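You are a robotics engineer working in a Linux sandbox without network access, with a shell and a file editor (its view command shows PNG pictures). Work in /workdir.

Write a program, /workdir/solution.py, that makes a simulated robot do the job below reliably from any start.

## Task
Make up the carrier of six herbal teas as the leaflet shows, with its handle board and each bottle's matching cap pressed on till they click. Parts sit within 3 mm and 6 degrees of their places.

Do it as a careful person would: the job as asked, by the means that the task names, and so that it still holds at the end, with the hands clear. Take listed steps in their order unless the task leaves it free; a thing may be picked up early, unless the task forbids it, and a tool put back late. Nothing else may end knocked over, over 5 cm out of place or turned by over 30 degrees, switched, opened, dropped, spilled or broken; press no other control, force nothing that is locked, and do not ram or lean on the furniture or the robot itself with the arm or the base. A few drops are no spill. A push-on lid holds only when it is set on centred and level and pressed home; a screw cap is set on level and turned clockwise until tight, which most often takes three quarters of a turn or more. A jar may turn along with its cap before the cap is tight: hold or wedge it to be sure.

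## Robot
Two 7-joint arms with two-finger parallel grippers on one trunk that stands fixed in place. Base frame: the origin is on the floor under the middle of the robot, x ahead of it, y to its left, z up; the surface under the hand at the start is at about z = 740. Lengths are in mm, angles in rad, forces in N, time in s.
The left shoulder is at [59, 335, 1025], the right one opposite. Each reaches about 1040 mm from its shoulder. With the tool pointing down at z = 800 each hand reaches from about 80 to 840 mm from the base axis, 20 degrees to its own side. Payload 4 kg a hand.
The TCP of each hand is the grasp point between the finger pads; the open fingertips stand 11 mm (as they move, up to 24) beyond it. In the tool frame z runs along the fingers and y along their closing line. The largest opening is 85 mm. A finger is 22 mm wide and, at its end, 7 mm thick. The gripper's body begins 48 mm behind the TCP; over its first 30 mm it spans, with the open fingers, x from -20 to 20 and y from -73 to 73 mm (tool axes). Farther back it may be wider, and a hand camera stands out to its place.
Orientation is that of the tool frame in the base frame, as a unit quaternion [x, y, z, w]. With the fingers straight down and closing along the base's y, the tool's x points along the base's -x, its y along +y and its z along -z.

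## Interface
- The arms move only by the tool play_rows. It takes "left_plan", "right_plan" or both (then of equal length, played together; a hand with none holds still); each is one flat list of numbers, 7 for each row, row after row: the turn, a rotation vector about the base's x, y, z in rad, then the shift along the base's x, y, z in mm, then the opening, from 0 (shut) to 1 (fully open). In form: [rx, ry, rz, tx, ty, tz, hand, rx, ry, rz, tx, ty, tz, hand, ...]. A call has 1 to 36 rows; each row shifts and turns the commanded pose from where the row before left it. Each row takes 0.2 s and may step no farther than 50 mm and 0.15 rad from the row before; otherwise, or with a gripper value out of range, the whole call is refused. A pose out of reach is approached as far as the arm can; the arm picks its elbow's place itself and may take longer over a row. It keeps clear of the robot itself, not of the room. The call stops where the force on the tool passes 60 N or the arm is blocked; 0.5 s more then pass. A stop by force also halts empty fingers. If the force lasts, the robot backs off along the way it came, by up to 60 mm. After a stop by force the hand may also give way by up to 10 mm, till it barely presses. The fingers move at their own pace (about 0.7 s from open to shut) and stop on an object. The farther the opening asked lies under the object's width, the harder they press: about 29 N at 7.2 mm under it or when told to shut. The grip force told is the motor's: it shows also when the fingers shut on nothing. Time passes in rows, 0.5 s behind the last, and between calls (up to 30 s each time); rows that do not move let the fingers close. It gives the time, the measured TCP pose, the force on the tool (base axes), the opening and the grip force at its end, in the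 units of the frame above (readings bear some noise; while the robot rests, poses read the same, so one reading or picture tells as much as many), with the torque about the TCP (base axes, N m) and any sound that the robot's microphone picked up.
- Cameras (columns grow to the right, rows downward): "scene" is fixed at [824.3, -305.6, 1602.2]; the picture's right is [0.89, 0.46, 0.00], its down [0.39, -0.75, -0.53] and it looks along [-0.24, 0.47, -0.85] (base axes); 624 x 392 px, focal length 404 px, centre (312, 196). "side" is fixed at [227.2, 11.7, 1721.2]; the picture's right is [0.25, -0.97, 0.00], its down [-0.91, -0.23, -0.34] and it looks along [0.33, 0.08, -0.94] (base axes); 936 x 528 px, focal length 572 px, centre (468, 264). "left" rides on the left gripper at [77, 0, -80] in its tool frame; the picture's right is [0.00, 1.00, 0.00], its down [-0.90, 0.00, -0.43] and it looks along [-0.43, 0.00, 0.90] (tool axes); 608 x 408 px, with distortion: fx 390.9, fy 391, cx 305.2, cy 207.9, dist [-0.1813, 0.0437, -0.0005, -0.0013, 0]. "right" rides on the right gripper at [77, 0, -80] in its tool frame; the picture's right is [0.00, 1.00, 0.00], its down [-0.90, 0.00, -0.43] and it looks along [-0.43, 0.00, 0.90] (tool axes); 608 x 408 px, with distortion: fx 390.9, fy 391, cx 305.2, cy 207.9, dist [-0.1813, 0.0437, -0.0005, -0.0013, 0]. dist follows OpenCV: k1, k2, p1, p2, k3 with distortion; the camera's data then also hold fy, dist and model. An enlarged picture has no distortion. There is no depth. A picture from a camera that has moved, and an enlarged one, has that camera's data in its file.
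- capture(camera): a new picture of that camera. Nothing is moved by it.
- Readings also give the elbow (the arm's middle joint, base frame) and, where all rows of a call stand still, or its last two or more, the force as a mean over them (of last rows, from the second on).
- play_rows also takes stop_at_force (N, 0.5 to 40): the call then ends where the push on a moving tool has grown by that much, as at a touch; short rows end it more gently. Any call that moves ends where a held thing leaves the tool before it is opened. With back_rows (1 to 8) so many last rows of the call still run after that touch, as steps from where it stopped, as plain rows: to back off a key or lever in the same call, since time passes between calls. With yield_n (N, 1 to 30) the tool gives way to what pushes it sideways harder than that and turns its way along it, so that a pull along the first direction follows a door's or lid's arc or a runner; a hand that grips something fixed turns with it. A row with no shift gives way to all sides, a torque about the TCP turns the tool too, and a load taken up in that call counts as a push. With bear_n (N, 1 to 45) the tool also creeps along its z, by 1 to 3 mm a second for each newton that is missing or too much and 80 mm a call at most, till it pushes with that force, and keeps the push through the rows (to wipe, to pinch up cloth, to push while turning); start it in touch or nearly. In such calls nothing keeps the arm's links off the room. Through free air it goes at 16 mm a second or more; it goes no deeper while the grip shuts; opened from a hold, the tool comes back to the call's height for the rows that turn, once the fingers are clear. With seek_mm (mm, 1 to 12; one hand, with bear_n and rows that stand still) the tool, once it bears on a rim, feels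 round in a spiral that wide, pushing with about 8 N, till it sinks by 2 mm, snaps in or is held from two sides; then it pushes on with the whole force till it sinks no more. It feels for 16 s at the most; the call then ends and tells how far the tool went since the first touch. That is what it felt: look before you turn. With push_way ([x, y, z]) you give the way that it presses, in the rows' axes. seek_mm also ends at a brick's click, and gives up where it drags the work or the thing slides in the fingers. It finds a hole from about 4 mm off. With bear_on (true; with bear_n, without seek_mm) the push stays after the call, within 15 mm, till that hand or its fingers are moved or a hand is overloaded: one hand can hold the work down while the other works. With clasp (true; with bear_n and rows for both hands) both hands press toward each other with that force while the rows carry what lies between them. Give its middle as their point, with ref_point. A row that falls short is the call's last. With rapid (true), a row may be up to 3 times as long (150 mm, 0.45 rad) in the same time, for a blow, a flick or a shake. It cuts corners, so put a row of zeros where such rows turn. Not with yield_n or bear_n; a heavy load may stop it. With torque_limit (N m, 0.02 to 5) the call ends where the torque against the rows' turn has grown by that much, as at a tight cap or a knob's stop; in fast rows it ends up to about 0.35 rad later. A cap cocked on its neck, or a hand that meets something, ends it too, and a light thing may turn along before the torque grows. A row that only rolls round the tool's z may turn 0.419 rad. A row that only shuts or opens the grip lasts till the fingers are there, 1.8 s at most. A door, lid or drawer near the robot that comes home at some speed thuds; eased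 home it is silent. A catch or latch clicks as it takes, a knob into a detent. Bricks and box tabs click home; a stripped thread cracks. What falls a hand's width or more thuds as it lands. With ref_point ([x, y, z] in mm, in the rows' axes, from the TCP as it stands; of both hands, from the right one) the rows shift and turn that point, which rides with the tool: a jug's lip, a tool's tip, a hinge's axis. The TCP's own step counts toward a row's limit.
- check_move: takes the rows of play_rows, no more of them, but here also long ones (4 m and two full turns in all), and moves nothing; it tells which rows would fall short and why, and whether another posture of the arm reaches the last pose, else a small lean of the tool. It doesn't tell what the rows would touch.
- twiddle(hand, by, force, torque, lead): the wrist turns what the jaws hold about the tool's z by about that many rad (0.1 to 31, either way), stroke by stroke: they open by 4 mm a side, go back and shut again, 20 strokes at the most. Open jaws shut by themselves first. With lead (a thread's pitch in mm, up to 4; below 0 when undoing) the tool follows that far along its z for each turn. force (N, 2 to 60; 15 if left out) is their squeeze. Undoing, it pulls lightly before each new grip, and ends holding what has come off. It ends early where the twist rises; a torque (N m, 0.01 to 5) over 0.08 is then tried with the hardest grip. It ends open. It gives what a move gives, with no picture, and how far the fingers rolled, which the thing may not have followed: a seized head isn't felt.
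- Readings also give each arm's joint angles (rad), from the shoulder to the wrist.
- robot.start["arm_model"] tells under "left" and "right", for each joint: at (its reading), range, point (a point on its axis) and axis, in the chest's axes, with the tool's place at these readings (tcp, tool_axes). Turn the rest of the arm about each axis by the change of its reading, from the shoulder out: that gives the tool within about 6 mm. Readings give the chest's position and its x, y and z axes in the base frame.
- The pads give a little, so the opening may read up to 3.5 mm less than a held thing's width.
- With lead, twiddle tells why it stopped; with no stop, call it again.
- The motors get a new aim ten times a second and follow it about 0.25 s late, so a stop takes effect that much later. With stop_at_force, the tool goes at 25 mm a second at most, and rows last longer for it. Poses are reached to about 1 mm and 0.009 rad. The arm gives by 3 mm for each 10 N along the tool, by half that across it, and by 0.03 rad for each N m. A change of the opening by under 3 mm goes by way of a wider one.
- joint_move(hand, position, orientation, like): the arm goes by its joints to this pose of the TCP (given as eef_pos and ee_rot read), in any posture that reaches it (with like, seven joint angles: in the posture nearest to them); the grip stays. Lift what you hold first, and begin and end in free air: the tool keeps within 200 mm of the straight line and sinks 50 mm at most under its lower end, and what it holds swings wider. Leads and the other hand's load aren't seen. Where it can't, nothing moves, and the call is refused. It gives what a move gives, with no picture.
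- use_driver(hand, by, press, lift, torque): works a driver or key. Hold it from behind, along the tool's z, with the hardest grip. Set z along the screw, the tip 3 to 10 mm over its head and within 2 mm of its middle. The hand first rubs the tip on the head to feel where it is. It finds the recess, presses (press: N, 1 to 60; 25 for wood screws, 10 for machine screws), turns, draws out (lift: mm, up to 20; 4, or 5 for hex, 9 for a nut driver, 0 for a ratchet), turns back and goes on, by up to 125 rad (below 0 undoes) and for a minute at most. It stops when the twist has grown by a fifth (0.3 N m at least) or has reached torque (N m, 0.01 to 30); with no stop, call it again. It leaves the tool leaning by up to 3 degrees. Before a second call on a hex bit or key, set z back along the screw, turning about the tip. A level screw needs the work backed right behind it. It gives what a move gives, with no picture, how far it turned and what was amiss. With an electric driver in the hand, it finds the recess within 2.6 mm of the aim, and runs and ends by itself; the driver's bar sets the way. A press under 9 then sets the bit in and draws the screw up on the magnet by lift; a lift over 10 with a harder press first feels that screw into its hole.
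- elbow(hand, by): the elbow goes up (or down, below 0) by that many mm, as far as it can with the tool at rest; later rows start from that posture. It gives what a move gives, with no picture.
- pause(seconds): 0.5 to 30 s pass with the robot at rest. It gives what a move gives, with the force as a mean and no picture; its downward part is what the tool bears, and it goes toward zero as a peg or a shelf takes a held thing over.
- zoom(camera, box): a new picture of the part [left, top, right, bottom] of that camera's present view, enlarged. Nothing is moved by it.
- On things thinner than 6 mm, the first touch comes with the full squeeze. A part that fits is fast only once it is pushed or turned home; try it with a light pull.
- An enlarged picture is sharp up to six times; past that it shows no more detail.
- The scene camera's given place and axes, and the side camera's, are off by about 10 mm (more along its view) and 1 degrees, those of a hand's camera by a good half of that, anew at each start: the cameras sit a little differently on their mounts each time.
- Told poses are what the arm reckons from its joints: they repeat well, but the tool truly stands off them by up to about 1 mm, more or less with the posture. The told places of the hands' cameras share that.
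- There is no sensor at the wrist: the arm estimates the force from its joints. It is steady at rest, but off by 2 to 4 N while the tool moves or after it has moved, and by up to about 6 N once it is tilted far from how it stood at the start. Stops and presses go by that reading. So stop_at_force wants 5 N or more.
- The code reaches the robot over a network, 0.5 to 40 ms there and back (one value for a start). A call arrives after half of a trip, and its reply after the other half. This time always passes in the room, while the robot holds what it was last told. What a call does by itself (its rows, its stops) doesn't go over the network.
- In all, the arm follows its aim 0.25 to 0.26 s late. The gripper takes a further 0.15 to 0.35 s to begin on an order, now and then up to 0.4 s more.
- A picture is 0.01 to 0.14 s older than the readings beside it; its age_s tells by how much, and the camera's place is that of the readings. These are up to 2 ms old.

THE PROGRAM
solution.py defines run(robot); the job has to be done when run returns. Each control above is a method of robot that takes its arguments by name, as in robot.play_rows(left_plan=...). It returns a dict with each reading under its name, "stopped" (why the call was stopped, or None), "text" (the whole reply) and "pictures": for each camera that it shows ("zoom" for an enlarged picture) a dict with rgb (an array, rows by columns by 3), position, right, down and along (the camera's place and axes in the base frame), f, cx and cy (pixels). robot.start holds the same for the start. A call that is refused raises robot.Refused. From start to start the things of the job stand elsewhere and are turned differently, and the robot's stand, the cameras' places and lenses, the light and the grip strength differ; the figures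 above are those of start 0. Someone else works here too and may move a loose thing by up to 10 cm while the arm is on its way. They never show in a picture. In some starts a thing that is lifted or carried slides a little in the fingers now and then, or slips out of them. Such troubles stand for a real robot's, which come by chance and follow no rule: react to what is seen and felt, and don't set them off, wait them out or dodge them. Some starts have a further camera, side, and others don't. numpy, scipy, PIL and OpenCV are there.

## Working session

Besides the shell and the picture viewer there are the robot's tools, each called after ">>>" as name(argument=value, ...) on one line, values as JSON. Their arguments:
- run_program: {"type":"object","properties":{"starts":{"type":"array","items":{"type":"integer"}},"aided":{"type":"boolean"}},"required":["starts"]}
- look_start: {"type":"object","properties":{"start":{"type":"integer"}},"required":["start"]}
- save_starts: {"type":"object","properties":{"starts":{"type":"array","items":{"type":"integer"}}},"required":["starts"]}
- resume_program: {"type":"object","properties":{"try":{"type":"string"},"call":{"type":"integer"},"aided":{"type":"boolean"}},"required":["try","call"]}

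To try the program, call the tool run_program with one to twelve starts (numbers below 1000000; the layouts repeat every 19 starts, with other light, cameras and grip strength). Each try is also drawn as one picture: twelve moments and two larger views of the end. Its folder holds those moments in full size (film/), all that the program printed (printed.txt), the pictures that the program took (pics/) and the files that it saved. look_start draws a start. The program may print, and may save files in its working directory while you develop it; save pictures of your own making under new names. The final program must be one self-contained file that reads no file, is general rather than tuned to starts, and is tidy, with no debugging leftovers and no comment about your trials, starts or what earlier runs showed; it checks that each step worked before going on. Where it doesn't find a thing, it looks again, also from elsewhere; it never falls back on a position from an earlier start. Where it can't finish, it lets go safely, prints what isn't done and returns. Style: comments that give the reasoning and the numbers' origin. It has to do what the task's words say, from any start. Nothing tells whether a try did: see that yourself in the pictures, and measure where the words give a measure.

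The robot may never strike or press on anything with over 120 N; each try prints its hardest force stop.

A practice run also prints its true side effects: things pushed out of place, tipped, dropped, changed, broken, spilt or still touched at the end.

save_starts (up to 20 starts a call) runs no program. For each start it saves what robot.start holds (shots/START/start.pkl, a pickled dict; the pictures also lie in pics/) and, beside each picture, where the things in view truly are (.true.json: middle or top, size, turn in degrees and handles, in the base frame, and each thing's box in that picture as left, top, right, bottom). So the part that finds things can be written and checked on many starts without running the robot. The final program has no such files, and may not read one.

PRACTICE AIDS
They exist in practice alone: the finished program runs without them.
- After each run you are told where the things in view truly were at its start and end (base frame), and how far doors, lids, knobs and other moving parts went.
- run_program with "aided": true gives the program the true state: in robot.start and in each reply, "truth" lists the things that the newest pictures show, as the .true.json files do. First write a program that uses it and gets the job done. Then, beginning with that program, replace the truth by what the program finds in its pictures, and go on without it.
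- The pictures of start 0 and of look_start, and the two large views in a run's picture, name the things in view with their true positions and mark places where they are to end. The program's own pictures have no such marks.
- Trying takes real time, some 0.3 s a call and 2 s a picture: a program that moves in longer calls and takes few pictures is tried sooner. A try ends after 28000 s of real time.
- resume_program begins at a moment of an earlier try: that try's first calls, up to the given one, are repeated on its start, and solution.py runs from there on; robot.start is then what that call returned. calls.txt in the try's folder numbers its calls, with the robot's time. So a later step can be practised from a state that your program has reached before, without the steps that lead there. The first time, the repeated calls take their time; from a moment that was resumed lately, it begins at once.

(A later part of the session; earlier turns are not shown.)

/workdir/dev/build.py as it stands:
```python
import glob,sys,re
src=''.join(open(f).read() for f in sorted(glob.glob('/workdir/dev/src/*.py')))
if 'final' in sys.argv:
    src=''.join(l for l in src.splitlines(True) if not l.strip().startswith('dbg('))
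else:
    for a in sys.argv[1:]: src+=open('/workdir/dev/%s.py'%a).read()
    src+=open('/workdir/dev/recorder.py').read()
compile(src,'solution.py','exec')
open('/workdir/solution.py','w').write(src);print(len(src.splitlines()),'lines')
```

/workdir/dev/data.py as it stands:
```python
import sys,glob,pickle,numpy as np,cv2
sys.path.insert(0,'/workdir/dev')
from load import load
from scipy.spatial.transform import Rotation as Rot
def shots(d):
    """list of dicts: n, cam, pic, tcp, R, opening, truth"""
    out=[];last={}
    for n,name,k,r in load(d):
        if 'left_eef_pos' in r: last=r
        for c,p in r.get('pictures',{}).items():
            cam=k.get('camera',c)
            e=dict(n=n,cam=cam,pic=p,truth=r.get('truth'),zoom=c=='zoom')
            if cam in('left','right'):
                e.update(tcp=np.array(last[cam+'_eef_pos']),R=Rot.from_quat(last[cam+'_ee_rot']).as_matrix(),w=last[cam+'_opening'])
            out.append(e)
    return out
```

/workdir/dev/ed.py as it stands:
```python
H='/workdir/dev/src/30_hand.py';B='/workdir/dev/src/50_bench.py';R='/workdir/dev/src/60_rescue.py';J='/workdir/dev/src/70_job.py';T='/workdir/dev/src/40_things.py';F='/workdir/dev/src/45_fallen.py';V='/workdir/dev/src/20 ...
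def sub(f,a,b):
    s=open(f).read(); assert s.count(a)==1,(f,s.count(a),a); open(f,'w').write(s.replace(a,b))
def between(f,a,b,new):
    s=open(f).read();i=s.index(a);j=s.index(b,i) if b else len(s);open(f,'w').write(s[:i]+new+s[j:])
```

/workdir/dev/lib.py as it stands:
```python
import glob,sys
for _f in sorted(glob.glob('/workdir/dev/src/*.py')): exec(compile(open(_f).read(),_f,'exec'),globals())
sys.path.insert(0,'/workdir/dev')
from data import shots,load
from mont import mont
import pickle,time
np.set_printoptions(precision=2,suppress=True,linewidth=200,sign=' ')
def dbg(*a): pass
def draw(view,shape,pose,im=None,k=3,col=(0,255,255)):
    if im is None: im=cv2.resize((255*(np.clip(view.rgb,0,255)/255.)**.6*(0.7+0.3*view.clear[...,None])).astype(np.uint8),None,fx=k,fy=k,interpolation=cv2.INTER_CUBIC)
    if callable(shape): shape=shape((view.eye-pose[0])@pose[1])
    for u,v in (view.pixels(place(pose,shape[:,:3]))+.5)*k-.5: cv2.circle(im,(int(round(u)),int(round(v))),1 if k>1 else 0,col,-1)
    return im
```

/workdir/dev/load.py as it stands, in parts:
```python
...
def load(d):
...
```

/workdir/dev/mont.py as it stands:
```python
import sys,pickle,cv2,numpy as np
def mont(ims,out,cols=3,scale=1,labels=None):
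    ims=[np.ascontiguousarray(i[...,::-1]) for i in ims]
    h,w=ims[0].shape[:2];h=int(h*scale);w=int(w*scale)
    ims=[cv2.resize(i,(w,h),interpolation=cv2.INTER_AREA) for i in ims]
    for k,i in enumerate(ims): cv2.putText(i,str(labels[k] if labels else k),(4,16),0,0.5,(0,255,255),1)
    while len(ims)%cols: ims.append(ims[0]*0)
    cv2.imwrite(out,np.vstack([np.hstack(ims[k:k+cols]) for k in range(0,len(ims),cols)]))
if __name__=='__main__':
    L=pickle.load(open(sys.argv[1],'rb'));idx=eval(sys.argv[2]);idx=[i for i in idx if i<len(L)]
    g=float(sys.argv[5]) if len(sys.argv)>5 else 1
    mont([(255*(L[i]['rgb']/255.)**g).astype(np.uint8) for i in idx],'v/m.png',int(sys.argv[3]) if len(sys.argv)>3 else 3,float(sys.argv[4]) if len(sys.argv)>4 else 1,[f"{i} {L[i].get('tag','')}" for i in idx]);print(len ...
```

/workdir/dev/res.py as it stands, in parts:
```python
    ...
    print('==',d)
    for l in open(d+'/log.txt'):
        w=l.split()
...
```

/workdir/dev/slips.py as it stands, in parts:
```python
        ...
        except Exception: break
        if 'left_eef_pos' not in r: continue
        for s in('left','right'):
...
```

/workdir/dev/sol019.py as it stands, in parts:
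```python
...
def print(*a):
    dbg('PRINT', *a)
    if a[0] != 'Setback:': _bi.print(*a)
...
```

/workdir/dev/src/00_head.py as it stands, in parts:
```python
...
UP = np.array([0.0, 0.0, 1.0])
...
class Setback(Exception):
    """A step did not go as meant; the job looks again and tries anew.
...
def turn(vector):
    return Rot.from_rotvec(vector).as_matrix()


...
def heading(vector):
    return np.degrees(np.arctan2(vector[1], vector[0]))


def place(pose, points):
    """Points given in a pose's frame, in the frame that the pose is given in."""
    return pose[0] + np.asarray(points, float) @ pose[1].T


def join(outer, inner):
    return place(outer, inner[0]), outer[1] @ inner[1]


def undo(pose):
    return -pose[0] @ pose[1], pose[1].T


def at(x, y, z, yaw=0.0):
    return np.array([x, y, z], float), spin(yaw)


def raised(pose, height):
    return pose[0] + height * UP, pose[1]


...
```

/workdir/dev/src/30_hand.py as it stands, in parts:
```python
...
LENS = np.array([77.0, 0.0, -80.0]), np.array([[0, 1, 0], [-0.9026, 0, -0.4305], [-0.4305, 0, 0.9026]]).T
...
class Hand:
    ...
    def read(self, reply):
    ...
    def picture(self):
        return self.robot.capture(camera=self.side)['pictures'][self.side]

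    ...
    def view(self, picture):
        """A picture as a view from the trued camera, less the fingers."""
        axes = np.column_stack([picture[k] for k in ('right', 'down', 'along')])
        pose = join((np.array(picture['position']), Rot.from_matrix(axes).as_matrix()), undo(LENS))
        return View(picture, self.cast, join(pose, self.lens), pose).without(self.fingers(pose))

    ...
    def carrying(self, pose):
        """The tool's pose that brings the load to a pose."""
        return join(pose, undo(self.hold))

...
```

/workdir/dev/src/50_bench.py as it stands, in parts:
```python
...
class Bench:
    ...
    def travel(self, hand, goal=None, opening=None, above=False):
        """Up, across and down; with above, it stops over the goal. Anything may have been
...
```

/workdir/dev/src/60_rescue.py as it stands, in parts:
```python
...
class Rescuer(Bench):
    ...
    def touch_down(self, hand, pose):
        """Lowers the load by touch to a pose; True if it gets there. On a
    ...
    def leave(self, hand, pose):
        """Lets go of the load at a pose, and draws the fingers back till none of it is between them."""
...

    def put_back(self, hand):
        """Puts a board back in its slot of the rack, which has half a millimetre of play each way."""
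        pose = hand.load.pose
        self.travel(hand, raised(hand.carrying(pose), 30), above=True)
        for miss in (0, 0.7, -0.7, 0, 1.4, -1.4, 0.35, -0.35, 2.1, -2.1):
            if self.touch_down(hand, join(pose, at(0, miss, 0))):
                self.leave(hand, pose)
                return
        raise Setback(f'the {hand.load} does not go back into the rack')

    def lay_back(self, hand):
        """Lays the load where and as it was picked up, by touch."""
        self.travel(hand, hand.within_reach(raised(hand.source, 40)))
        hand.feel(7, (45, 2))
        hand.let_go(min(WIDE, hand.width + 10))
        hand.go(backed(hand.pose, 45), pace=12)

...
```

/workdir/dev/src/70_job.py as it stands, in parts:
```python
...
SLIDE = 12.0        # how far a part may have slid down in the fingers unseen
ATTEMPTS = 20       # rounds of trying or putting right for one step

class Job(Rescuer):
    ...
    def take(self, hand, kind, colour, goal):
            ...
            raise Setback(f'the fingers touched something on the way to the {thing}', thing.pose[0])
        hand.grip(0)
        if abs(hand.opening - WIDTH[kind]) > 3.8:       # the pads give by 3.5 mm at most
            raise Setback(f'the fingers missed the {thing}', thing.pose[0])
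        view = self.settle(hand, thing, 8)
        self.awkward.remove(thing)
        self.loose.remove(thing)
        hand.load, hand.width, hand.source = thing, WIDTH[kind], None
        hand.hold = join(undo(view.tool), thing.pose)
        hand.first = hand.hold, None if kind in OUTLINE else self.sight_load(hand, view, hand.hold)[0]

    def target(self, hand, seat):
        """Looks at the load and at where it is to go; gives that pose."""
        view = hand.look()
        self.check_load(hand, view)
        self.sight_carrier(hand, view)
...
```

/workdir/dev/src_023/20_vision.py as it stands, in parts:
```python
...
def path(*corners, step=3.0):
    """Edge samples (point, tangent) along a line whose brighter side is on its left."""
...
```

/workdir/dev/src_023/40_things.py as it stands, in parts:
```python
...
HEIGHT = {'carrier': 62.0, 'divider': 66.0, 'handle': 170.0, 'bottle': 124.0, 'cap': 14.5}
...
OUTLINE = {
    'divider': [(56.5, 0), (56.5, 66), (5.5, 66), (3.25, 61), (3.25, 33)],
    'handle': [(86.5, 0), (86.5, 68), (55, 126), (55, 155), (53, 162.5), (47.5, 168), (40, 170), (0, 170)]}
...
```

View /workdir/v/m.png

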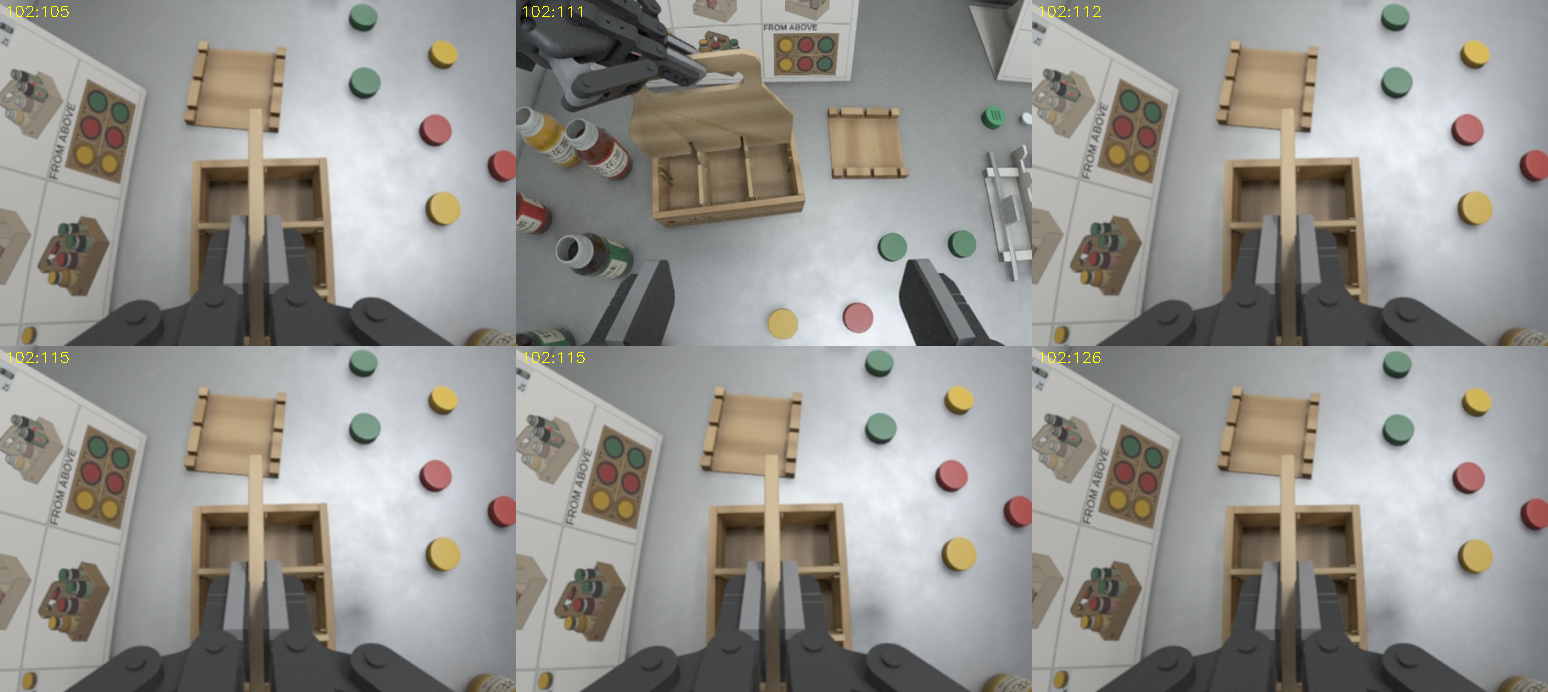

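```bash
cd /workdir/dev && cat > /tmp/t5.py <<'EOF'
import sys;sys.path.insert(0,'/workdir/dev')
from lib import *
for d in sorted(glob.glob('../runs/029_start*')+glob.glob('../runs/020_start*')):
    log=open(d+'/log.txt').read().splitlines();L=load(d)
    ev=[(int(l[1:l.index(']')]),l[l.index(']')+2:]) for l in log if l.startswith('[') and ']' in l and l[1].isdigit()]
    out=[]
    for i,(n,t) in enumerate(ev):
        if t.startswith(('take handle','take divider')):
            st=[x for x in ev[i+1:i+8] if x[1].startswith('settle')]
            if len(st)<2: continue
            m=st[1][0];r=L[m-1][3];s=L[m][2]['camera']
            R=Rot.from_quat(r[s+'_ee_rot']).as_matrix();p=L[m][3]['pictures'][s]
            A=np.column_stack([p[k] for k in ('right','down','along')])@LENS[1].T
            lo=[]
            for x in ev[i+1:]:
                if x[1].startswith('lowered'): lo.append(x[1].split()[1])
                if x[1].startswith('take') and lo: break
            out.append('%s %s lean %.2f yaw %.2f %s'%(t[5:8],s[0],np.degrees(A[2,1]),np.degrees(A[0,1]),lo[:3]))
    print(d[8:],' | '.join(out))
L=load('../runs/029_start102')
for n in (105,106,107,117,118,128,129,139,140,172,173,183,184,249,250,251):
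    r=L[n][3]
    if 'left_eef_pos' in r:
        R=Rot.from_quat(r['left_ee_rot']).as_matrix()
        print(n,r['left_eef_pos'],'lean %.2f yaw %.2f'%(np.degrees(R[2,1]),heading(R[:,1])),r['left_force'],r['left_ft_torque'])
EOF
python /tmp/t5.py; grep -E "carrier|spot|settle" ../runs/029_start102/log.txt | sed -n 18,40p | cut -c1-120
```

```text
020_start83 div l lean 0.02 yaw -0.28 ['-1.0'] | han r lean -0.06 yaw 0.01 ['-0.9', '1.1'] | div l lean 0.17 yaw -0.11 ['-0.9', '1.1']
020_start84 div l lean 0.21 yaw -0.05 ['-0.6'] | han r lean 0.01 yaw 0.15 ['-1.0', '0.8'] | div l lean 0.10 yaw 0.15 ['-1.0', '0.8']
020_start85 div l lean 0.00 yaw 0.14 ['-0.7'] | han r lean 0.09 yaw 0.02 ['-1.2', '52.4', '2.1'] | div l lean -0.10 yaw -0.35 ['-1.2', '52.4', '2.1']
020_start86 div l lean -0.06 yaw -0.34 ['-1.4'] | han r lean 0.14 yaw -0.01 ['-0.6', '2.1'] | div l lean -0.11 yaw 0.10 ['-0.6', '2.1']
020_start87 div l lean -0.02 yaw -0.19 ['-1.0'] | han r lean 0.07 yaw -0.10 ['-0.9', '0.5'] | div l lean -0.04 yaw -0.09 ['-0.9', '0.5']
020_start88 div l lean 0.26 yaw 0.15 ['-0.7'] | han r lean 0.16 yaw 0.97 ['1.4', '2.1'] | div l lean -0.10 yaw 0.04 ['1.4', '2.1']
020_start89 div l lean 0.06 yaw 0.02 ['-1.2'] | han r lean 0.25 yaw 0.21 ['-0.7', '0.8'] | div l lean 0.04 yaw 0.07 ['-0.7', '0.8']
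020_start90 div l lean 0.01 yaw 0.10 ['-1.0'] | han r lean -0.01 yaw 0.60 ['0.8', '55.2', '55.2'] | div l lean 0.05 yaw -0.10 ['0.8', '55.2', '55.2'] | han r lean -0.14 yaw -28.83 ['1.7']
020_start91 div l lean 0.00 yaw 0.20 ['-0.6'] | han r lean -0.06 yaw 0.27 ['-0.6', '4.8'] | div l lean -0.03 yaw 0.02 ['-0.6', '4.8']
020_start92 div l lean -0.06 yaw 0.14 ['-0.4'] | han r lean -0.22 yaw -0.01 ['-0.9', '6.6'] | div l lean 0.01 yaw 0.07 ['-0.9', '6.6']
020_start93 div l lean -0.18 yaw 0.38 ['5.4'] | han r lean 0.00 yaw -0.17 ['-0.6', '0.3'] | div l lean 0.11 yaw -0.10 ['-0.6', '0.3']
020_start94 div l lean 0.16 yaw 0.10 ['-1.1'] | han r lean -0.08 yaw 0.22 ['0.5', '2.8'] | div l lean 0.18 yaw 0.40 ['0.5', '2.8']
029_start1 div l lean 0.01 yaw -0.28 ['-0.7'] | han r lean 0.11 yaw 0.06 ['-0.6'] | div l lean 0.03 yaw 0.31 ['-0.6'] | han l lean 0.09 yaw 0.00 ['0.6']
029_start102 div l lean -0.08 yaw -0.23 ['-1.0'] | han r lean -0.15 yaw 0.05 ['-0.3'] | div l lean 0.10 yaw -0.11 ['-0.3'] | han l lean -0.61 yaw 0.11 ['52.5', '52.2', '52.4'] | han l lean 0.20 yaw -14.74 ['1.2']
029_start20 div l lean 0.02 yaw -0.18 ['-1.0'] | han r lean 0.15 yaw 0.00 ['-1.7'] | div l lean 0.01 yaw -0.10 ['-1.7'] | han l lean 0.04 yaw 0.06 ['2.8'] | han l lean 0.06 yaw 55.67 ['2.8']
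029_start26 div l lean -0.06 yaw 0.01 ['0.8'] | han r lean 0.15 yaw 0.07 ['0.4'] | div l lean 0.02 yaw -0.10 ['0.4'] | han l lean -0.11 yaw -0.15 ['-0.3']
029_start39 div l lean -0.10 yaw 0.02 ['-0.9'] | han r lean 0.13 yaw -0.07 ['0.5'] | div l lean 0.10 yaw -0.02 ['0.5'] | han l lean -0.14 yaw -0.09 ['-0.6']
029_start45 div l lean 0.02 yaw 0.27 ['-0.7'] | han r lean 0.24 yaw -0.50 ['-0.5'] | div l lean -0.25 yaw 0.20 ['-0.5'] | han l lean 0.13 yaw 0.03 ['4.9']
029_start7 div l lean 0.09 yaw -0.25 ['-1.2'] | han r lean 0.06 yaw -0.09 ['-0.8'] | div l lean 0.15 yaw -0.02 ['-0.8'] | han l lean -0.05 yaw -0.36 ['0.1']
029_start96 div l lean -0.12 yaw -0.13 ['2.9'] | han r lean 0.03 yaw 0.19 ['-0.9'] | div l lean -0.03 yaw 0.05 ['-0.9'] | han l lean 0.09 yaw 0.00 ['1.1']
106 [696.3, 138.8, 995.2] lean -0.67 yaw -173.36 [0.1, -0.6, -1.0] [0.34, 0.22, -0.15]
107 [696.6, 138.9, 969.3] lean -0.80 yaw -173.23 [0.4, -0.2, 0.0] [0.2, 0.31, -0.01]
117 [695.9, 138.3, 994.4] lean -0.67 yaw -173.36 [0.6, -0.8, 0.5] [0.31, 0.52, 0.07]
118 [696.5, 138.1, 969.3] lean -0.67 yaw -173.36 [-0.6, -1.3, -0.3] [0.22, 0.12, 0.15]
128 [697.0, 140.3, 994.8] lean -0.71 yaw -172.74 [-0.3, 0.0, 0.1] [0.04, 0.29, -0.05]
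129 [696.8, 138.9, 969.3] lean -0.73 yaw -172.82 [0.1, 0.8, 0.4] [-0.19, 0.3, 0.03]
139 [696.4, 137.6, 994.7] lean -0.50 yaw -173.16 [0.1, -0.3, -1.0] [-0.02, 0.38, -0.12]
140 [696.6, 137.2, 969.2] lean -0.50 yaw -173.16 [0.2, 0.0, 1.0] [0.04, 0.29, -0.18]
172 [697.9, 138.8, 998.0] lean -0.50 yaw -172.73 [0.7, 0.3, -0.3] [0.07, 0.21, -0.1]
173 [697.9, 138.5, 968.9] lean -0.39 yaw -172.68 [0.9, 0.4, -0.3] [-0.16, 0.52, -0.05]
183 [694.4, 138.6, 997.7] lean -0.77 yaw -173.23 [0.2, 0.8, -1.8] [-0.13, 0.29, -0.16]
184 [694.8, 137.3, 967.8] lean -0.78 yaw -173.30 [-1.3, 0.4, 0.4] [-0.03, 0.17, -0.17]
249 [695.8, 137.4, 995.9] lean -0.06 yaw -173.26 [-1.6, 1.0, -0.6] [-0.12, 0.25, 0.16]
250 [695.8, 137.7, 920.4] lean -0.00 yaw -173.36 [0.2, -0.2, 3.0] [0.24, 0.38, -0.03]
251 [696.2, 137.3, 919.2] lean 0.11 yaw -173.31 [1.1, -0.2, -0.3] [-0.11, 0.57, -0.05]
[101] carrier [696.58 129.3  738.86] 7.14 [ 0.29  0.07 -1.04] 0.96
[105] carrier [696.82 129.08 739.  ] 7.09 [ 0.24 -0.22  0.15] 0.96
[115] carrier [696.69 129.36 738.94] 7.12 [-0.13  0.28 -0.06] 0.96
[126] carrier [696.52 129.27 738.84] 7.15 [-0.17 -0.09 -0.11] 0.95
[137] carrier [696.47 129.14 738.66] 7.15 [-0.04 -0.13 -0.18] 0.93
[148] carrier [696.62 129.28 738.9 ] 7.11 [0.15 0.15 0.24] 0.96
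[159] carrier [696.79 129.16 738.94] 7.11 [ 0.17 -0.13  0.03] 0.94
[170] carrier [696.66 129.17 739.17] 7.12 [-0.13  0.01  0.23] 0.98
[181] carrier [696.44 129.38 738.91] 7.19 [-0.22  0.21 -0.26] 0.97
[218] carrier? [(array([696.54, 129.27, 740.16]), np.float64(0.92)), (array([693.44, 154.49, 739.31]), np.float64(0.52))
[231] carrier? [(array([696.48, 129.21, 740.15]), np.float64(0.94)), (array([693.57, 152.87, 739.47]), np.float64(0.55))
[235] spot handle [ 614.99 -151.97  740.41] [-0.83 -0.02 -1.2 ] 0.96
[237] settle handle [-0.41  0.23 -0.42] 1.00
[241] settle handle [ 0.39  0.25 -0.33] 0.97
[245] carrier [696.73 129.17 738.78] 7.10 [ 0.26 -0.04 -1.37] 0.95
[248] carrier [696.74 129.37 738.74] 7.08 [ 0.01  0.2  -0.04] 0.96
```

```bash
cd /workdir/dev && cat > /tmp/e4.py <<'EOF'
import sys; sys.path.insert(0,'/workdir/dev')
from ed import *
sub(J,'''        hand.hold = join(undo(view.tool), thing.pose)
        hand.first''','''        hand.hold = join(undo(view.tool), thing.pose)
        if kind in OUTLINE:     # only its top edge was seen; the pads have squared the rest to themselves
            top, axes = place(hand.hold, HEIGHT[kind] * UP), hand.hold[1]
            axes = turn(np.cross(axes[:, 1], (0, axes[1, 1], 0))) @ axes
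            hand.hold = top - HEIGHT[kind] * axes[:, 2], axes
            thing.pose = join(view.tool, hand.hold)
        hand.first''')
between(R,"    def put_back(self, hand):","    def lay_back(",'''    def put_back(self, hand):
        """Puts a board back in its slot of the rack. That has less play than the arm has
        error, so it is felt for; each touch on the rails shows how far the arm is off."""
        pose, off = hand.load.pose, 0.0
        self.travel(hand, raised(hand.carrying(pose), 30), above=True)
        for miss in (0, 0, -0.4, 0.4, -0.8, 0.8) * 3:
            if self.touch_down(hand, join(pose, at(0, miss - off, 0))):
                self.leave(hand, pose)
                return
            off += (place(undo(pose), place(hand.pose, hand.hold[0]))[1] - miss) / 2
        raise Setback(f'the {hand.load} does not go back into the rack')

''')
sub(J,"ATTEMPTS = 20 ","ATTEMPTS = 30 ")
EOF
python /tmp/e4.py && python build.py short
```

```text
2304 lines
```

>>> run_program(starts=[102,7,1,45,58,64,90,85], aided=true)

```text
start 102: the program ran to its end; ended at 165 s after 105 calls; force stops 0; side effects: none; picture: runs/030_start102/film.png
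truly, at the start (base frame, mm): wooden bottle carrier middle [697.0, 129.0, 771.0], turned -83.0 degrees; short divider middle [749.0, -35.0, 777.0], turned 0.0 degrees; short divider middle [749.0, -75.0, 777.0], turned 0.0 degrees; yellow tea bottle middle [437.0, 212.0, 802.0], turned -59.0 degrees; yellow tea bottle middle [736.0, 391.0, 802.0], turned 37.0 degrees; red tea bottle middle [715.0, 304.0, 802.0], turned 41.0 degrees; red tea bottle middle [628.0, 424.0, 802.0], turned 4.0 degrees; green tea bottle middle [571.0, 285.0, 802.0], turned 15.0 degrees; green tea bottle middle [450.0, 358.0, 802.0], turned 11.0 degrees; handle board middle [749.0, -115.0, 829.0], turned 0.0 degrees; yellow bottle cap middle [495.0, 55.0, 747.0], turned 127.0 degrees; yellow bottle cap middle [479.0, -158.0, 747.0], turned 103.0 degrees; red bottle cap middle [407.0, -6.0, 747.0], turned 113.0 degrees; red bottle cap middle [501.0, -42.0, 747.0], turned 78.0 degrees; green bottle cap middle [591.0, -202.0, 747.0], turned 128.0 degrees; green bottle cap middle [591.0, -96.0, 747.0], turned 55.0 degrees
truly, at the end (base frame, mm): wooden bottle carrier middle [697.0, 129.0, 771.0], turned -83.0 degrees; short divider middle [693.0, 159.0, 781.0], turned 7.0 degrees; short divider middle [701.0, 100.0, 781.0], turned 7.0 degrees; yellow tea bottle middle [437.0, 212.0, 802.0], turned -59.0 degrees; yellow tea bottle middle [736.0, 391.0, 802.0], turned 37.0 degrees; red tea bottle middle [715.0, 304.0, 802.0], turned 41.0 degrees; red tea bottle middle [628.0, 424.0, 802.0], turned 4.0 degrees; green tea bottle middle [571.0, 285.0, 802.0], turned 15.0 degrees; green tea bottle middle [450.0, 358.0, 802.0], turned 11.0 degrees; handle board middle [697.0, 129.0, 833.0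], turned -83.0 degrees; yellow bottle cap middle [495.0, 55.0, 747.0], turned 127.0 degrees; yellow bottle cap middle [479.0, -158.0, 747.0], turned 103.0 degrees; red bottle cap middle [407.0, -6.0, 747.0], turned 113.0 degrees; red bottle cap middle [501.0, -42.0, 747.0], turned 78.0 degrees; green bottle cap middle [591.0, -202.0, 747.0], turned 128.0 degrees; green bottle cap middle [591.0, -96.0, 747.0], turned 55.0 degrees
handle in

start 7: the program ran to its end; ended at 216 s after 135 calls; force stops 0; side effects: none; picture: runs/030_start7/film.png
truly, at the start (base frame, mm): wooden bottle carrier middle [697.0, 129.0, 771.0], turned -83.0 degrees; short divider middle [749.0, -35.0, 777.0], turned 0.0 degrees; short divider middle [749.0, -75.0, 777.0], turned 0.0 degrees; yellow tea bottle middle [437.0, 212.0, 802.0], turned -59.0 degrees; yellow tea bottle middle [736.0, 391.0, 802.0], turned 37.0 degrees; red tea bottle middle [715.0, 305.0, 802.0], turned 41.0 degrees; red tea bottle middle [628.0, 425.0, 802.0], turned 4.0 degrees; green tea bottle middle [571.0, 285.0, 802.0], turned 15.0 degrees; green tea bottle middle [450.0, 358.0, 802.0], turned 11.0 degrees; handle board middle [749.0, -115.0, 829.0], turned 0.0 degrees; yellow bottle cap middle [495.0, 55.0, 747.0], turned 127.0 degrees; yellow bottle cap middle [480.0, -158.0, 747.0], turned 103.0 degrees; red bottle cap middle [407.0, -6.0, 747.0], turned 113.0 degrees; red bottle cap middle [501.0, -42.0, 747.0], turned 78.0 degrees; green bottle cap middle [591.0, -202.0, 747.0], turned 128.0 degrees; green bottle cap middle [591.0, -96.0, 747.0], turned 55.0 degrees
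truly, at the end (base frame, mm): wooden bottle carrier middle [697.0, 130.0, 771.0], turned -83.0 degrees; short divider middle [694.0, 160.0, 781.0], turned 7.0 degrees; short divider middle [701.0, 100.0, 781.0], turned 7.0 degrees; yellow tea bottle middle [437.0, 212.0, 802.0], turned -59.0 degrees; yellow tea bottle middle [736.0, 391.0, 802.0], turned 37.0 degrees; red tea bottle middle [715.0, 305.0, 802.0], turned 41.0 degrees; red tea bottle middle [628.0, 425.0, 802.0], turned 4.0 degrees; green tea bottle middle [571.0, 285.0, 802.0], turned 15.0 degrees; green tea bottle middle [450.0, 358.0, 802.0], turned 11.0 degrees; handle board middle [697.0, 130.0, 833.0], turned -83.0 degrees; yellow bottle cap middle [495.0, 55.0, 747.0], turned 127.0 degrees; yellow bottle cap middle [480.0, -158.0, 747.0], turned 103.0 degrees; red bottle cap middle [407.0, -6.0, 747.0], turned 113.0 degrees; red bottle cap middle [501.0, -42.0, 747.0], turned 78.0 degrees; green bottle cap middle [591.0, -202.0, 747.0], turned 128.0 degrees; green bottle cap middle [591.0, -96.0, 747.0], turned 55.0 degrees
handle in

start 1: the program ran to its end; ended at 193 s after 120 calls; force stops 0; side effects: none; picture: runs/030_start1/film.png
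truly, at the start (base frame, mm): wooden bottle carrier middle [700.0, 107.0, 771.0], turned -82.0 degrees; short divider middle [749.0, -35.0, 777.0], turned 0.0 degrees; short divider middle [749.0, -75.0, 777.0], turned 0.0 degrees; yellow tea bottle middle [548.0, 186.0, 802.0], turned -64.0 degrees; yellow tea bottle middle [721.0, 387.0, 802.0], turned 47.0 degrees; red tea bottle middle [752.0, 296.0, 802.0], turned 30.0 degrees; red tea bottle middle [617.0, 420.0, 802.0], turned 1.0 degrees; green tea bottle middle [664.0, 280.0, 802.0], turned 4.0 degrees; green tea bottle middle [461.0, 271.0, 802.0], turned -7.0 degrees; handle board middle [749.0, -115.0, 829.0], turned 0.0 degrees; yellow bottle cap middle [577.0, 47.0, 747.0], turned 78.0 degrees; yellow bottle cap middle [503.0, -189.0, 747.0], turned 97.0 degrees; red bottle cap middle [526.0, -113.0, 747.0], turned 79.0 degrees; red bottle cap middle [404.0, 82.0, 747.0], turned 116.0 degrees; green bottle cap middle [667.0, -163.0, 747.0], turned 61.0 degrees; green bottle cap middle [492.0, -13.0, 747.0], turned 80.0 degrees
truly, at the end (base frame, mm): wooden bottle carrier middle [700.0, 107.0, 771.0], turned -82.0 degrees; short divider middle [696.0, 137.0, 781.0], turned 8.0 degrees; short divider middle [704.0, 77.0, 781.0], turned 8.0 degrees; yellow tea bottle middle [548.0, 186.0, 802.0], turned -64.0 degrees; yellow tea bottle middle [721.0, 387.0, 802.0], turned 47.0 degrees; red tea bottle middle [752.0, 296.0, 802.0], turned 30.0 degrees; red tea bottle middle [617.0, 420.0, 802.0], turned 1.0 degrees; green tea bottle middle [664.0, 280.0, 802.0], turned 4.0 degrees; green tea bottle middle [461.0, 271.0, 802.0], turned -7.0 degrees; handle board middle [700.0, 107.0, 833.0],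 turned -82.0 degrees; yellow bottle cap middle [577.0, 47.0, 747.0], turned 78.0 degrees; yellow bottle cap middle [503.0, -189.0, 747.0], turned 97.0 degrees; red bottle cap middle [526.0, -113.0, 747.0], turned 79.0 degrees; red bottle cap middle [404.0, 82.0, 747.0], turned 116.0 degrees; green bottle cap middle [667.0, -163.0, 747.0], turned 61.0 degrees; green bottle cap middle [492.0, -13.0, 747.0], turned 80.0 degrees
handle in

start 45: the program ran to its end; ended at 163 s after 102 calls; force stops 0; side effects: none; picture: runs/030_start45/film.png
truly, at the start (base frame, mm): wooden bottle carrier middle [697.0, 129.0, 771.0], turned -83.0 degrees; short divider middle [749.0, -35.0, 777.0], turned 0.0 degrees; short divider middle [749.0, -75.0, 777.0], turned 0.0 degrees; yellow tea bottle middle [437.0, 212.0, 802.0], turned -59.0 degrees; yellow tea bottle middle [736.0, 391.0, 802.0], turned 37.0 degrees; red tea bottle middle [715.0, 304.0, 802.0], turned 41.0 degrees; red tea bottle middle [628.0, 424.0, 802.0], turned 4.0 degrees; green tea bottle middle [571.0, 285.0, 802.0], turned 15.0 degrees; green tea bottle middle [450.0, 358.0, 802.0], turned 11.0 degrees; handle board middle [749.0, -115.0, 829.0], turned 0.0 degrees; yellow bottle cap middle [495.0, 55.0, 747.0], turned 127.0 degrees; yellow bottle cap middle [479.0, -158.0, 747.0], turned 103.0 degrees; red bottle cap middle [407.0, -6.0, 747.0], turned 113.0 degrees; red bottle cap middle [501.0, -42.0, 747.0], turned 78.0 degrees; green bottle cap middle [591.0, -202.0, 747.0], turned 128.0 degrees; green bottle cap middle [591.0, -96.0, 747.0], turned 55.0 degrees
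truly, at the end (base frame, mm): wooden bottle carrier middle [697.0, 129.0, 771.0], turned -83.0 degrees; short divider middle [693.0, 158.0, 781.0], turned 7.0 degrees; short divider middle [701.0, 99.0, 781.0], turned 7.0 degrees; yellow tea bottle middle [437.0, 212.0, 802.0], turned -59.0 degrees; yellow tea bottle middle [736.0, 391.0, 802.0], turned 37.0 degrees; red tea bottle middle [715.0, 304.0, 802.0], turned 41.0 degrees; red tea bottle middle [628.0, 424.0, 802.0], turned 4.0 degrees; green tea bottle middle [571.0, 285.0, 802.0], turned 15.0 degrees; green tea bottle middle [450.0, 358.0, 802.0], turned 11.0 degrees; handle board middle [697.0, 129.0, 833.0], turned -83.0 degrees; yellow bottle cap middle [495.0, 55.0, 747.0], turned 127.0 degrees; yellow bottle cap middle [479.0, -158.0, 747.0], turned 103.0 degrees; red bottle cap middle [407.0, -6.0, 747.0], turned 113.0 degrees; red bottle cap middle [501.0, -42.0, 747.0], turned 78.0 degrees; green bottle cap middle [591.0, -202.0, 747.0], turned 128.0 degrees; green bottle cap middle [591.0, -96.0, 747.0], turned 55.0 degrees
handle in

start 58: the program ran to its end; ended at 169 s after 106 calls; force stops 0; side effects: none; picture: runs/030_start58/film.png
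truly, at the start (base frame, mm): wooden bottle carrier middle [700.0, 107.0, 771.0], turned -82.0 degrees; short divider middle [749.0, -35.0, 777.0], turned 0.0 degrees; short divider middle [749.0, -75.0, 777.0], turned 0.0 degrees; yellow tea bottle middle [548.0, 185.0, 802.0], turned -64.0 degrees; yellow tea bottle middle [721.0, 387.0, 802.0], turned 47.0 degrees; red tea bottle middle [752.0, 296.0, 802.0], turned 30.0 degrees; red tea bottle middle [617.0, 420.0, 802.0], turned 1.0 degrees; green tea bottle middle [665.0, 280.0, 802.0], turned 4.0 degrees; green tea bottle middle [461.0, 270.0, 802.0], turned -7.0 degrees; handle board middle [749.0, -115.0, 829.0], turned 0.0 degrees; yellow bottle cap middle [577.0, 47.0, 747.0], turned 78.0 degrees; yellow bottle cap middle [503.0, -189.0, 747.0], turned 97.0 degrees; red bottle cap middle [526.0, -113.0, 747.0], turned 79.0 degrees; red bottle cap middle [404.0, 81.0, 747.0], turned 116.0 degrees; green bottle cap middle [666.0, -164.0, 747.0], turned 61.0 degrees; green bottle cap middle [492.0, -13.0, 747.0], turned 80.0 degrees
truly, at the end (base frame, mm): wooden bottle carrier middle [700.0, 107.0, 771.0], turned -82.0 degrees; short divider middle [696.0, 137.0, 781.0], turned 8.0 degrees; short divider middle [704.0, 77.0, 781.0], turned 7.0 degrees; yellow tea bottle middle [548.0, 185.0, 802.0], turned -64.0 degrees; yellow tea bottle middle [721.0, 387.0, 802.0], turned 47.0 degrees; red tea bottle middle [752.0, 296.0, 802.0], turned 30.0 degrees; red tea bottle middle [617.0, 420.0, 802.0], turned 1.0 degrees; green tea bottle middle [665.0, 280.0, 802.0], turned 4.0 degrees; green tea bottle middle [461.0, 270.0, 802.0], turned -7.0 degrees; handle board middle [700.0, 107.0, 833.0],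 turned -83.0 degrees; yellow bottle cap middle [577.0, 47.0, 747.0], turned 78.0 degrees; yellow bottle cap middle [503.0, -189.0, 747.0], turned 97.0 degrees; red bottle cap middle [526.0, -113.0, 747.0], turned 79.0 degrees; red bottle cap middle [404.0, 81.0, 747.0], turned 116.0 degrees; green bottle cap middle [666.0, -164.0, 747.0], turned 61.0 degrees; green bottle cap middle [492.0, -13.0, 747.0], turned 80.0 degrees
handle in

start 64: the program ran to its end; ended at 212 s after 140 calls; force stops 0; side effects: none; picture: runs/030_start64/film.png
truly, at the start (base frame, mm): wooden bottle carrier middle [697.0, 129.0, 771.0], turned -83.0 degrees; short divider middle [749.0, -35.0, 777.0], turned 0.0 degrees; short divider middle [749.0, -75.0, 777.0], turned 0.0 degrees; yellow tea bottle middle [437.0, 212.0, 802.0], turned -59.0 degrees; yellow tea bottle middle [736.0, 391.0, 802.0], turned 37.0 degrees; red tea bottle middle [715.0, 305.0, 802.0], turned 41.0 degrees; red tea bottle middle [628.0, 425.0, 802.0], turned 4.0 degrees; green tea bottle middle [571.0, 285.0, 802.0], turned 15.0 degrees; green tea bottle middle [450.0, 358.0, 802.0], turned 11.0 degrees; handle board middle [749.0, -115.0, 829.0], turned 0.0 degrees; yellow bottle cap middle [495.0, 55.0, 747.0], turned 127.0 degrees; yellow bottle cap middle [480.0, -158.0, 747.0], turned 103.0 degrees; red bottle cap middle [407.0, -6.0, 747.0], turned 113.0 degrees; red bottle cap middle [501.0, -42.0, 747.0], turned 78.0 degrees; green bottle cap middle [591.0, -202.0, 747.0], turned 128.0 degrees; green bottle cap middle [591.0, -96.0, 747.0], turned 55.0 degrees
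truly, at the end (base frame, mm): wooden bottle carrier middle [697.0, 129.0, 771.0], turned -83.0 degrees; short divider middle [693.0, 159.0, 781.0], turned 7.0 degrees; short divider middle [700.0, 99.0, 781.0], turned 7.0 degrees; yellow tea bottle middle [437.0, 212.0, 802.0], turned -59.0 degrees; yellow tea bottle middle [736.0, 391.0, 802.0], turned 37.0 degrees; red tea bottle middle [715.0, 305.0, 802.0], turned 41.0 degrees; red tea bottle middle [628.0, 425.0, 802.0], turned 4.0 degrees; green tea bottle middle [571.0, 285.0, 802.0], turned 15.0 degrees; green tea bottle middle [450.0, 358.0, 802.0], turned 11.0 degrees; handle board middle [697.0, 129.0, 833.0], turned -83.0 degrees; yellow bottle cap middle [495.0, 55.0, 747.0], turned 127.0 degrees; yellow bottle cap middle [480.0, -158.0, 747.0], turned 103.0 degrees; red bottle cap middle [407.0, -6.0, 747.0], turned 113.0 degrees; red bottle cap middle [501.0, -42.0, 747.0], turned 78.0 degrees; green bottle cap middle [591.0, -202.0, 747.0], turned 128.0 degrees; green bottle cap middle [591.0, -96.0, 747.0], turned 55.0 degrees
handle in

start 90: the program ran to its end; ended at 146 s after 87 calls; force stops 0; side effects: none; picture: runs/030_start90/film.png
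truly, at the start (base frame, mm): wooden bottle carrier middle [685.0, 113.0, 771.0], turned -87.0 degrees; short divider middle [749.0, -35.0, 777.0], turned 0.0 degrees; short divider middle [749.0, -75.0, 777.0], turned 0.0 degrees; yellow tea bottle middle [412.0, 182.0, 802.0], turned -24.0 degrees; yellow tea bottle middle [719.0, 412.0, 802.0], turned 33.0 degrees; red tea bottle middle [710.0, 326.0, 802.0], turned 34.0 degrees; red tea bottle middle [618.0, 388.0, 802.0], turned 6.0 degrees; green tea bottle middle [543.0, 167.0, 802.0], turned 34.0 degrees; green tea bottle middle [517.0, 298.0, 802.0], turned -6.0 degrees; handle board middle [749.0, -115.0, 829.0], turned 0.0 degrees; yellow bottle cap middle [571.0, 76.0, 747.0], turned 57.0 degrees; yellow bottle cap middle [416.0, -120.0, 747.0], turned 63.0 degrees; red bottle cap middle [414.0, -39.0, 747.0], turned 68.0 degrees; red bottle cap middle [501.0, -81.0, 747.0], turned 65.0 degrees; green bottle cap middle [637.0, -187.0, 747.0], turned 108.0 degrees; green bottle cap middle [636.0, -68.0, 747.0], turned 70.0 degrees
truly, at the end (base frame, mm): wooden bottle carrier middle [685.0, 113.0, 771.0], turned -87.0 degrees; short divider middle [684.0, 143.0, 781.0], turned 3.0 degrees; short divider middle [687.0, 83.0, 781.0], turned 3.0 degrees; yellow tea bottle middle [412.0, 182.0, 802.0], turned -24.0 degrees; yellow tea bottle middle [719.0, 412.0, 802.0], turned 33.0 degrees; red tea bottle middle [710.0, 326.0, 802.0], turned 34.0 degrees; red tea bottle middle [618.0, 388.0, 802.0], turned 6.0 degrees; green tea bottle middle [543.0, 167.0, 802.0], turned 34.0 degrees; green tea bottle middle [517.0, 298.0, 802.0], turned -6.0 degrees; handle board middle [685.0, 113.0, 833.0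], turned 93.0 degrees; yellow bottle cap middle [571.0, 76.0, 747.0], turned 57.0 degrees; yellow bottle cap middle [416.0, -120.0, 747.0], turned 63.0 degrees; red bottle cap middle [414.0, -39.0, 747.0], turned 68.0 degrees; red bottle cap middle [501.0, -81.0, 747.0], turned 65.0 degrees; green bottle cap middle [637.0, -187.0, 747.0], turned 108.0 degrees; green bottle cap middle [636.0, -68.0, 747.0], turned 70.0 degrees
handle in

start 85: the program ran to its end; ended at 149 s after 85 calls; force stops 0; side effects: none; picture: runs/030_start85/film.png
truly, at the start (base frame, mm): wooden bottle carrier middle [654.0, 121.0, 771.0], turned -102.0 degrees; short divider middle [749.0, -35.0, 777.0], turned 0.0 degrees; short divider middle [749.0, -75.0, 777.0], turned 0.0 degrees; yellow tea bottle middle [534.0, 287.0, 802.0], turned -63.0 degrees; yellow tea bottle middle [725.0, 415.0, 802.0], turned 64.0 degrees; red tea bottle middle [713.0, 333.0, 802.0], turned 13.0 degrees; red tea bottle middle [623.0, 366.0, 802.0], turned 32.0 degrees; green tea bottle middle [615.0, 283.0, 802.0], turned 0.0 degrees; green tea bottle middle [448.0, 353.0, 802.0], turned 1.0 degrees; handle board middle [749.0, -115.0, 829.0], turned 0.0 degrees; yellow bottle cap middle [631.0, -39.0, 747.0], turned 66.0 degrees; yellow bottle cap middle [434.0, -177.0, 747.0], turned 74.0 degrees; red bottle cap middle [439.0, -27.0, 747.0], turned 103.0 degrees; red bottle cap middle [531.0, -22.0, 747.0], turned 94.0 degrees; green bottle cap middle [521.0, -164.0, 747.0], turned 76.0 degrees; green bottle cap middle [614.0, -124.0, 747.0], turned 75.0 degrees
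truly, at the end (base frame, mm): wooden bottle carrier middle [654.0, 121.0, 771.0], turned -102.0 degrees; short divider middle [660.0, 150.0, 781.0], turned -13.0 degrees; short divider middle [647.0, 92.0, 781.0], turned -13.0 degrees; yellow tea bottle middle [534.0, 287.0, 802.0], turned -63.0 degrees; yellow tea bottle middle [725.0, 415.0, 802.0], turned 64.0 degrees; red tea bottle middle [713.0, 333.0, 802.0], turned 13.0 degrees; red tea bottle middle [623.0, 366.0, 802.0], turned 32.0 degrees; green tea bottle middle [615.0, 283.0, 802.0], turned 0.0 degrees; green tea bottle middle [448.0, 353.0, 802.0], turned 1.0 degrees; handle board middle [654.0, 121.0, 833.0], turned 77.0 degrees; yellow bottle cap middle [631.0, -39.0, 747.0], turned 66.0 degrees; yellow bottle cap middle [434.0, -177.0, 747.0], turned 74.0 degrees; red bottle cap middle [439.0, -27.0, 747.0], turned 103.0 degrees; red bottle cap middle [531.0, -22.0, 747.0], turned 94.0 degrees; green bottle cap middle [521.0, -164.0, 747.0], turned 76.0 degrees; green bottle cap middle [614.0, -124.0, 747.0], turned 75.0 degrees
handle in
```

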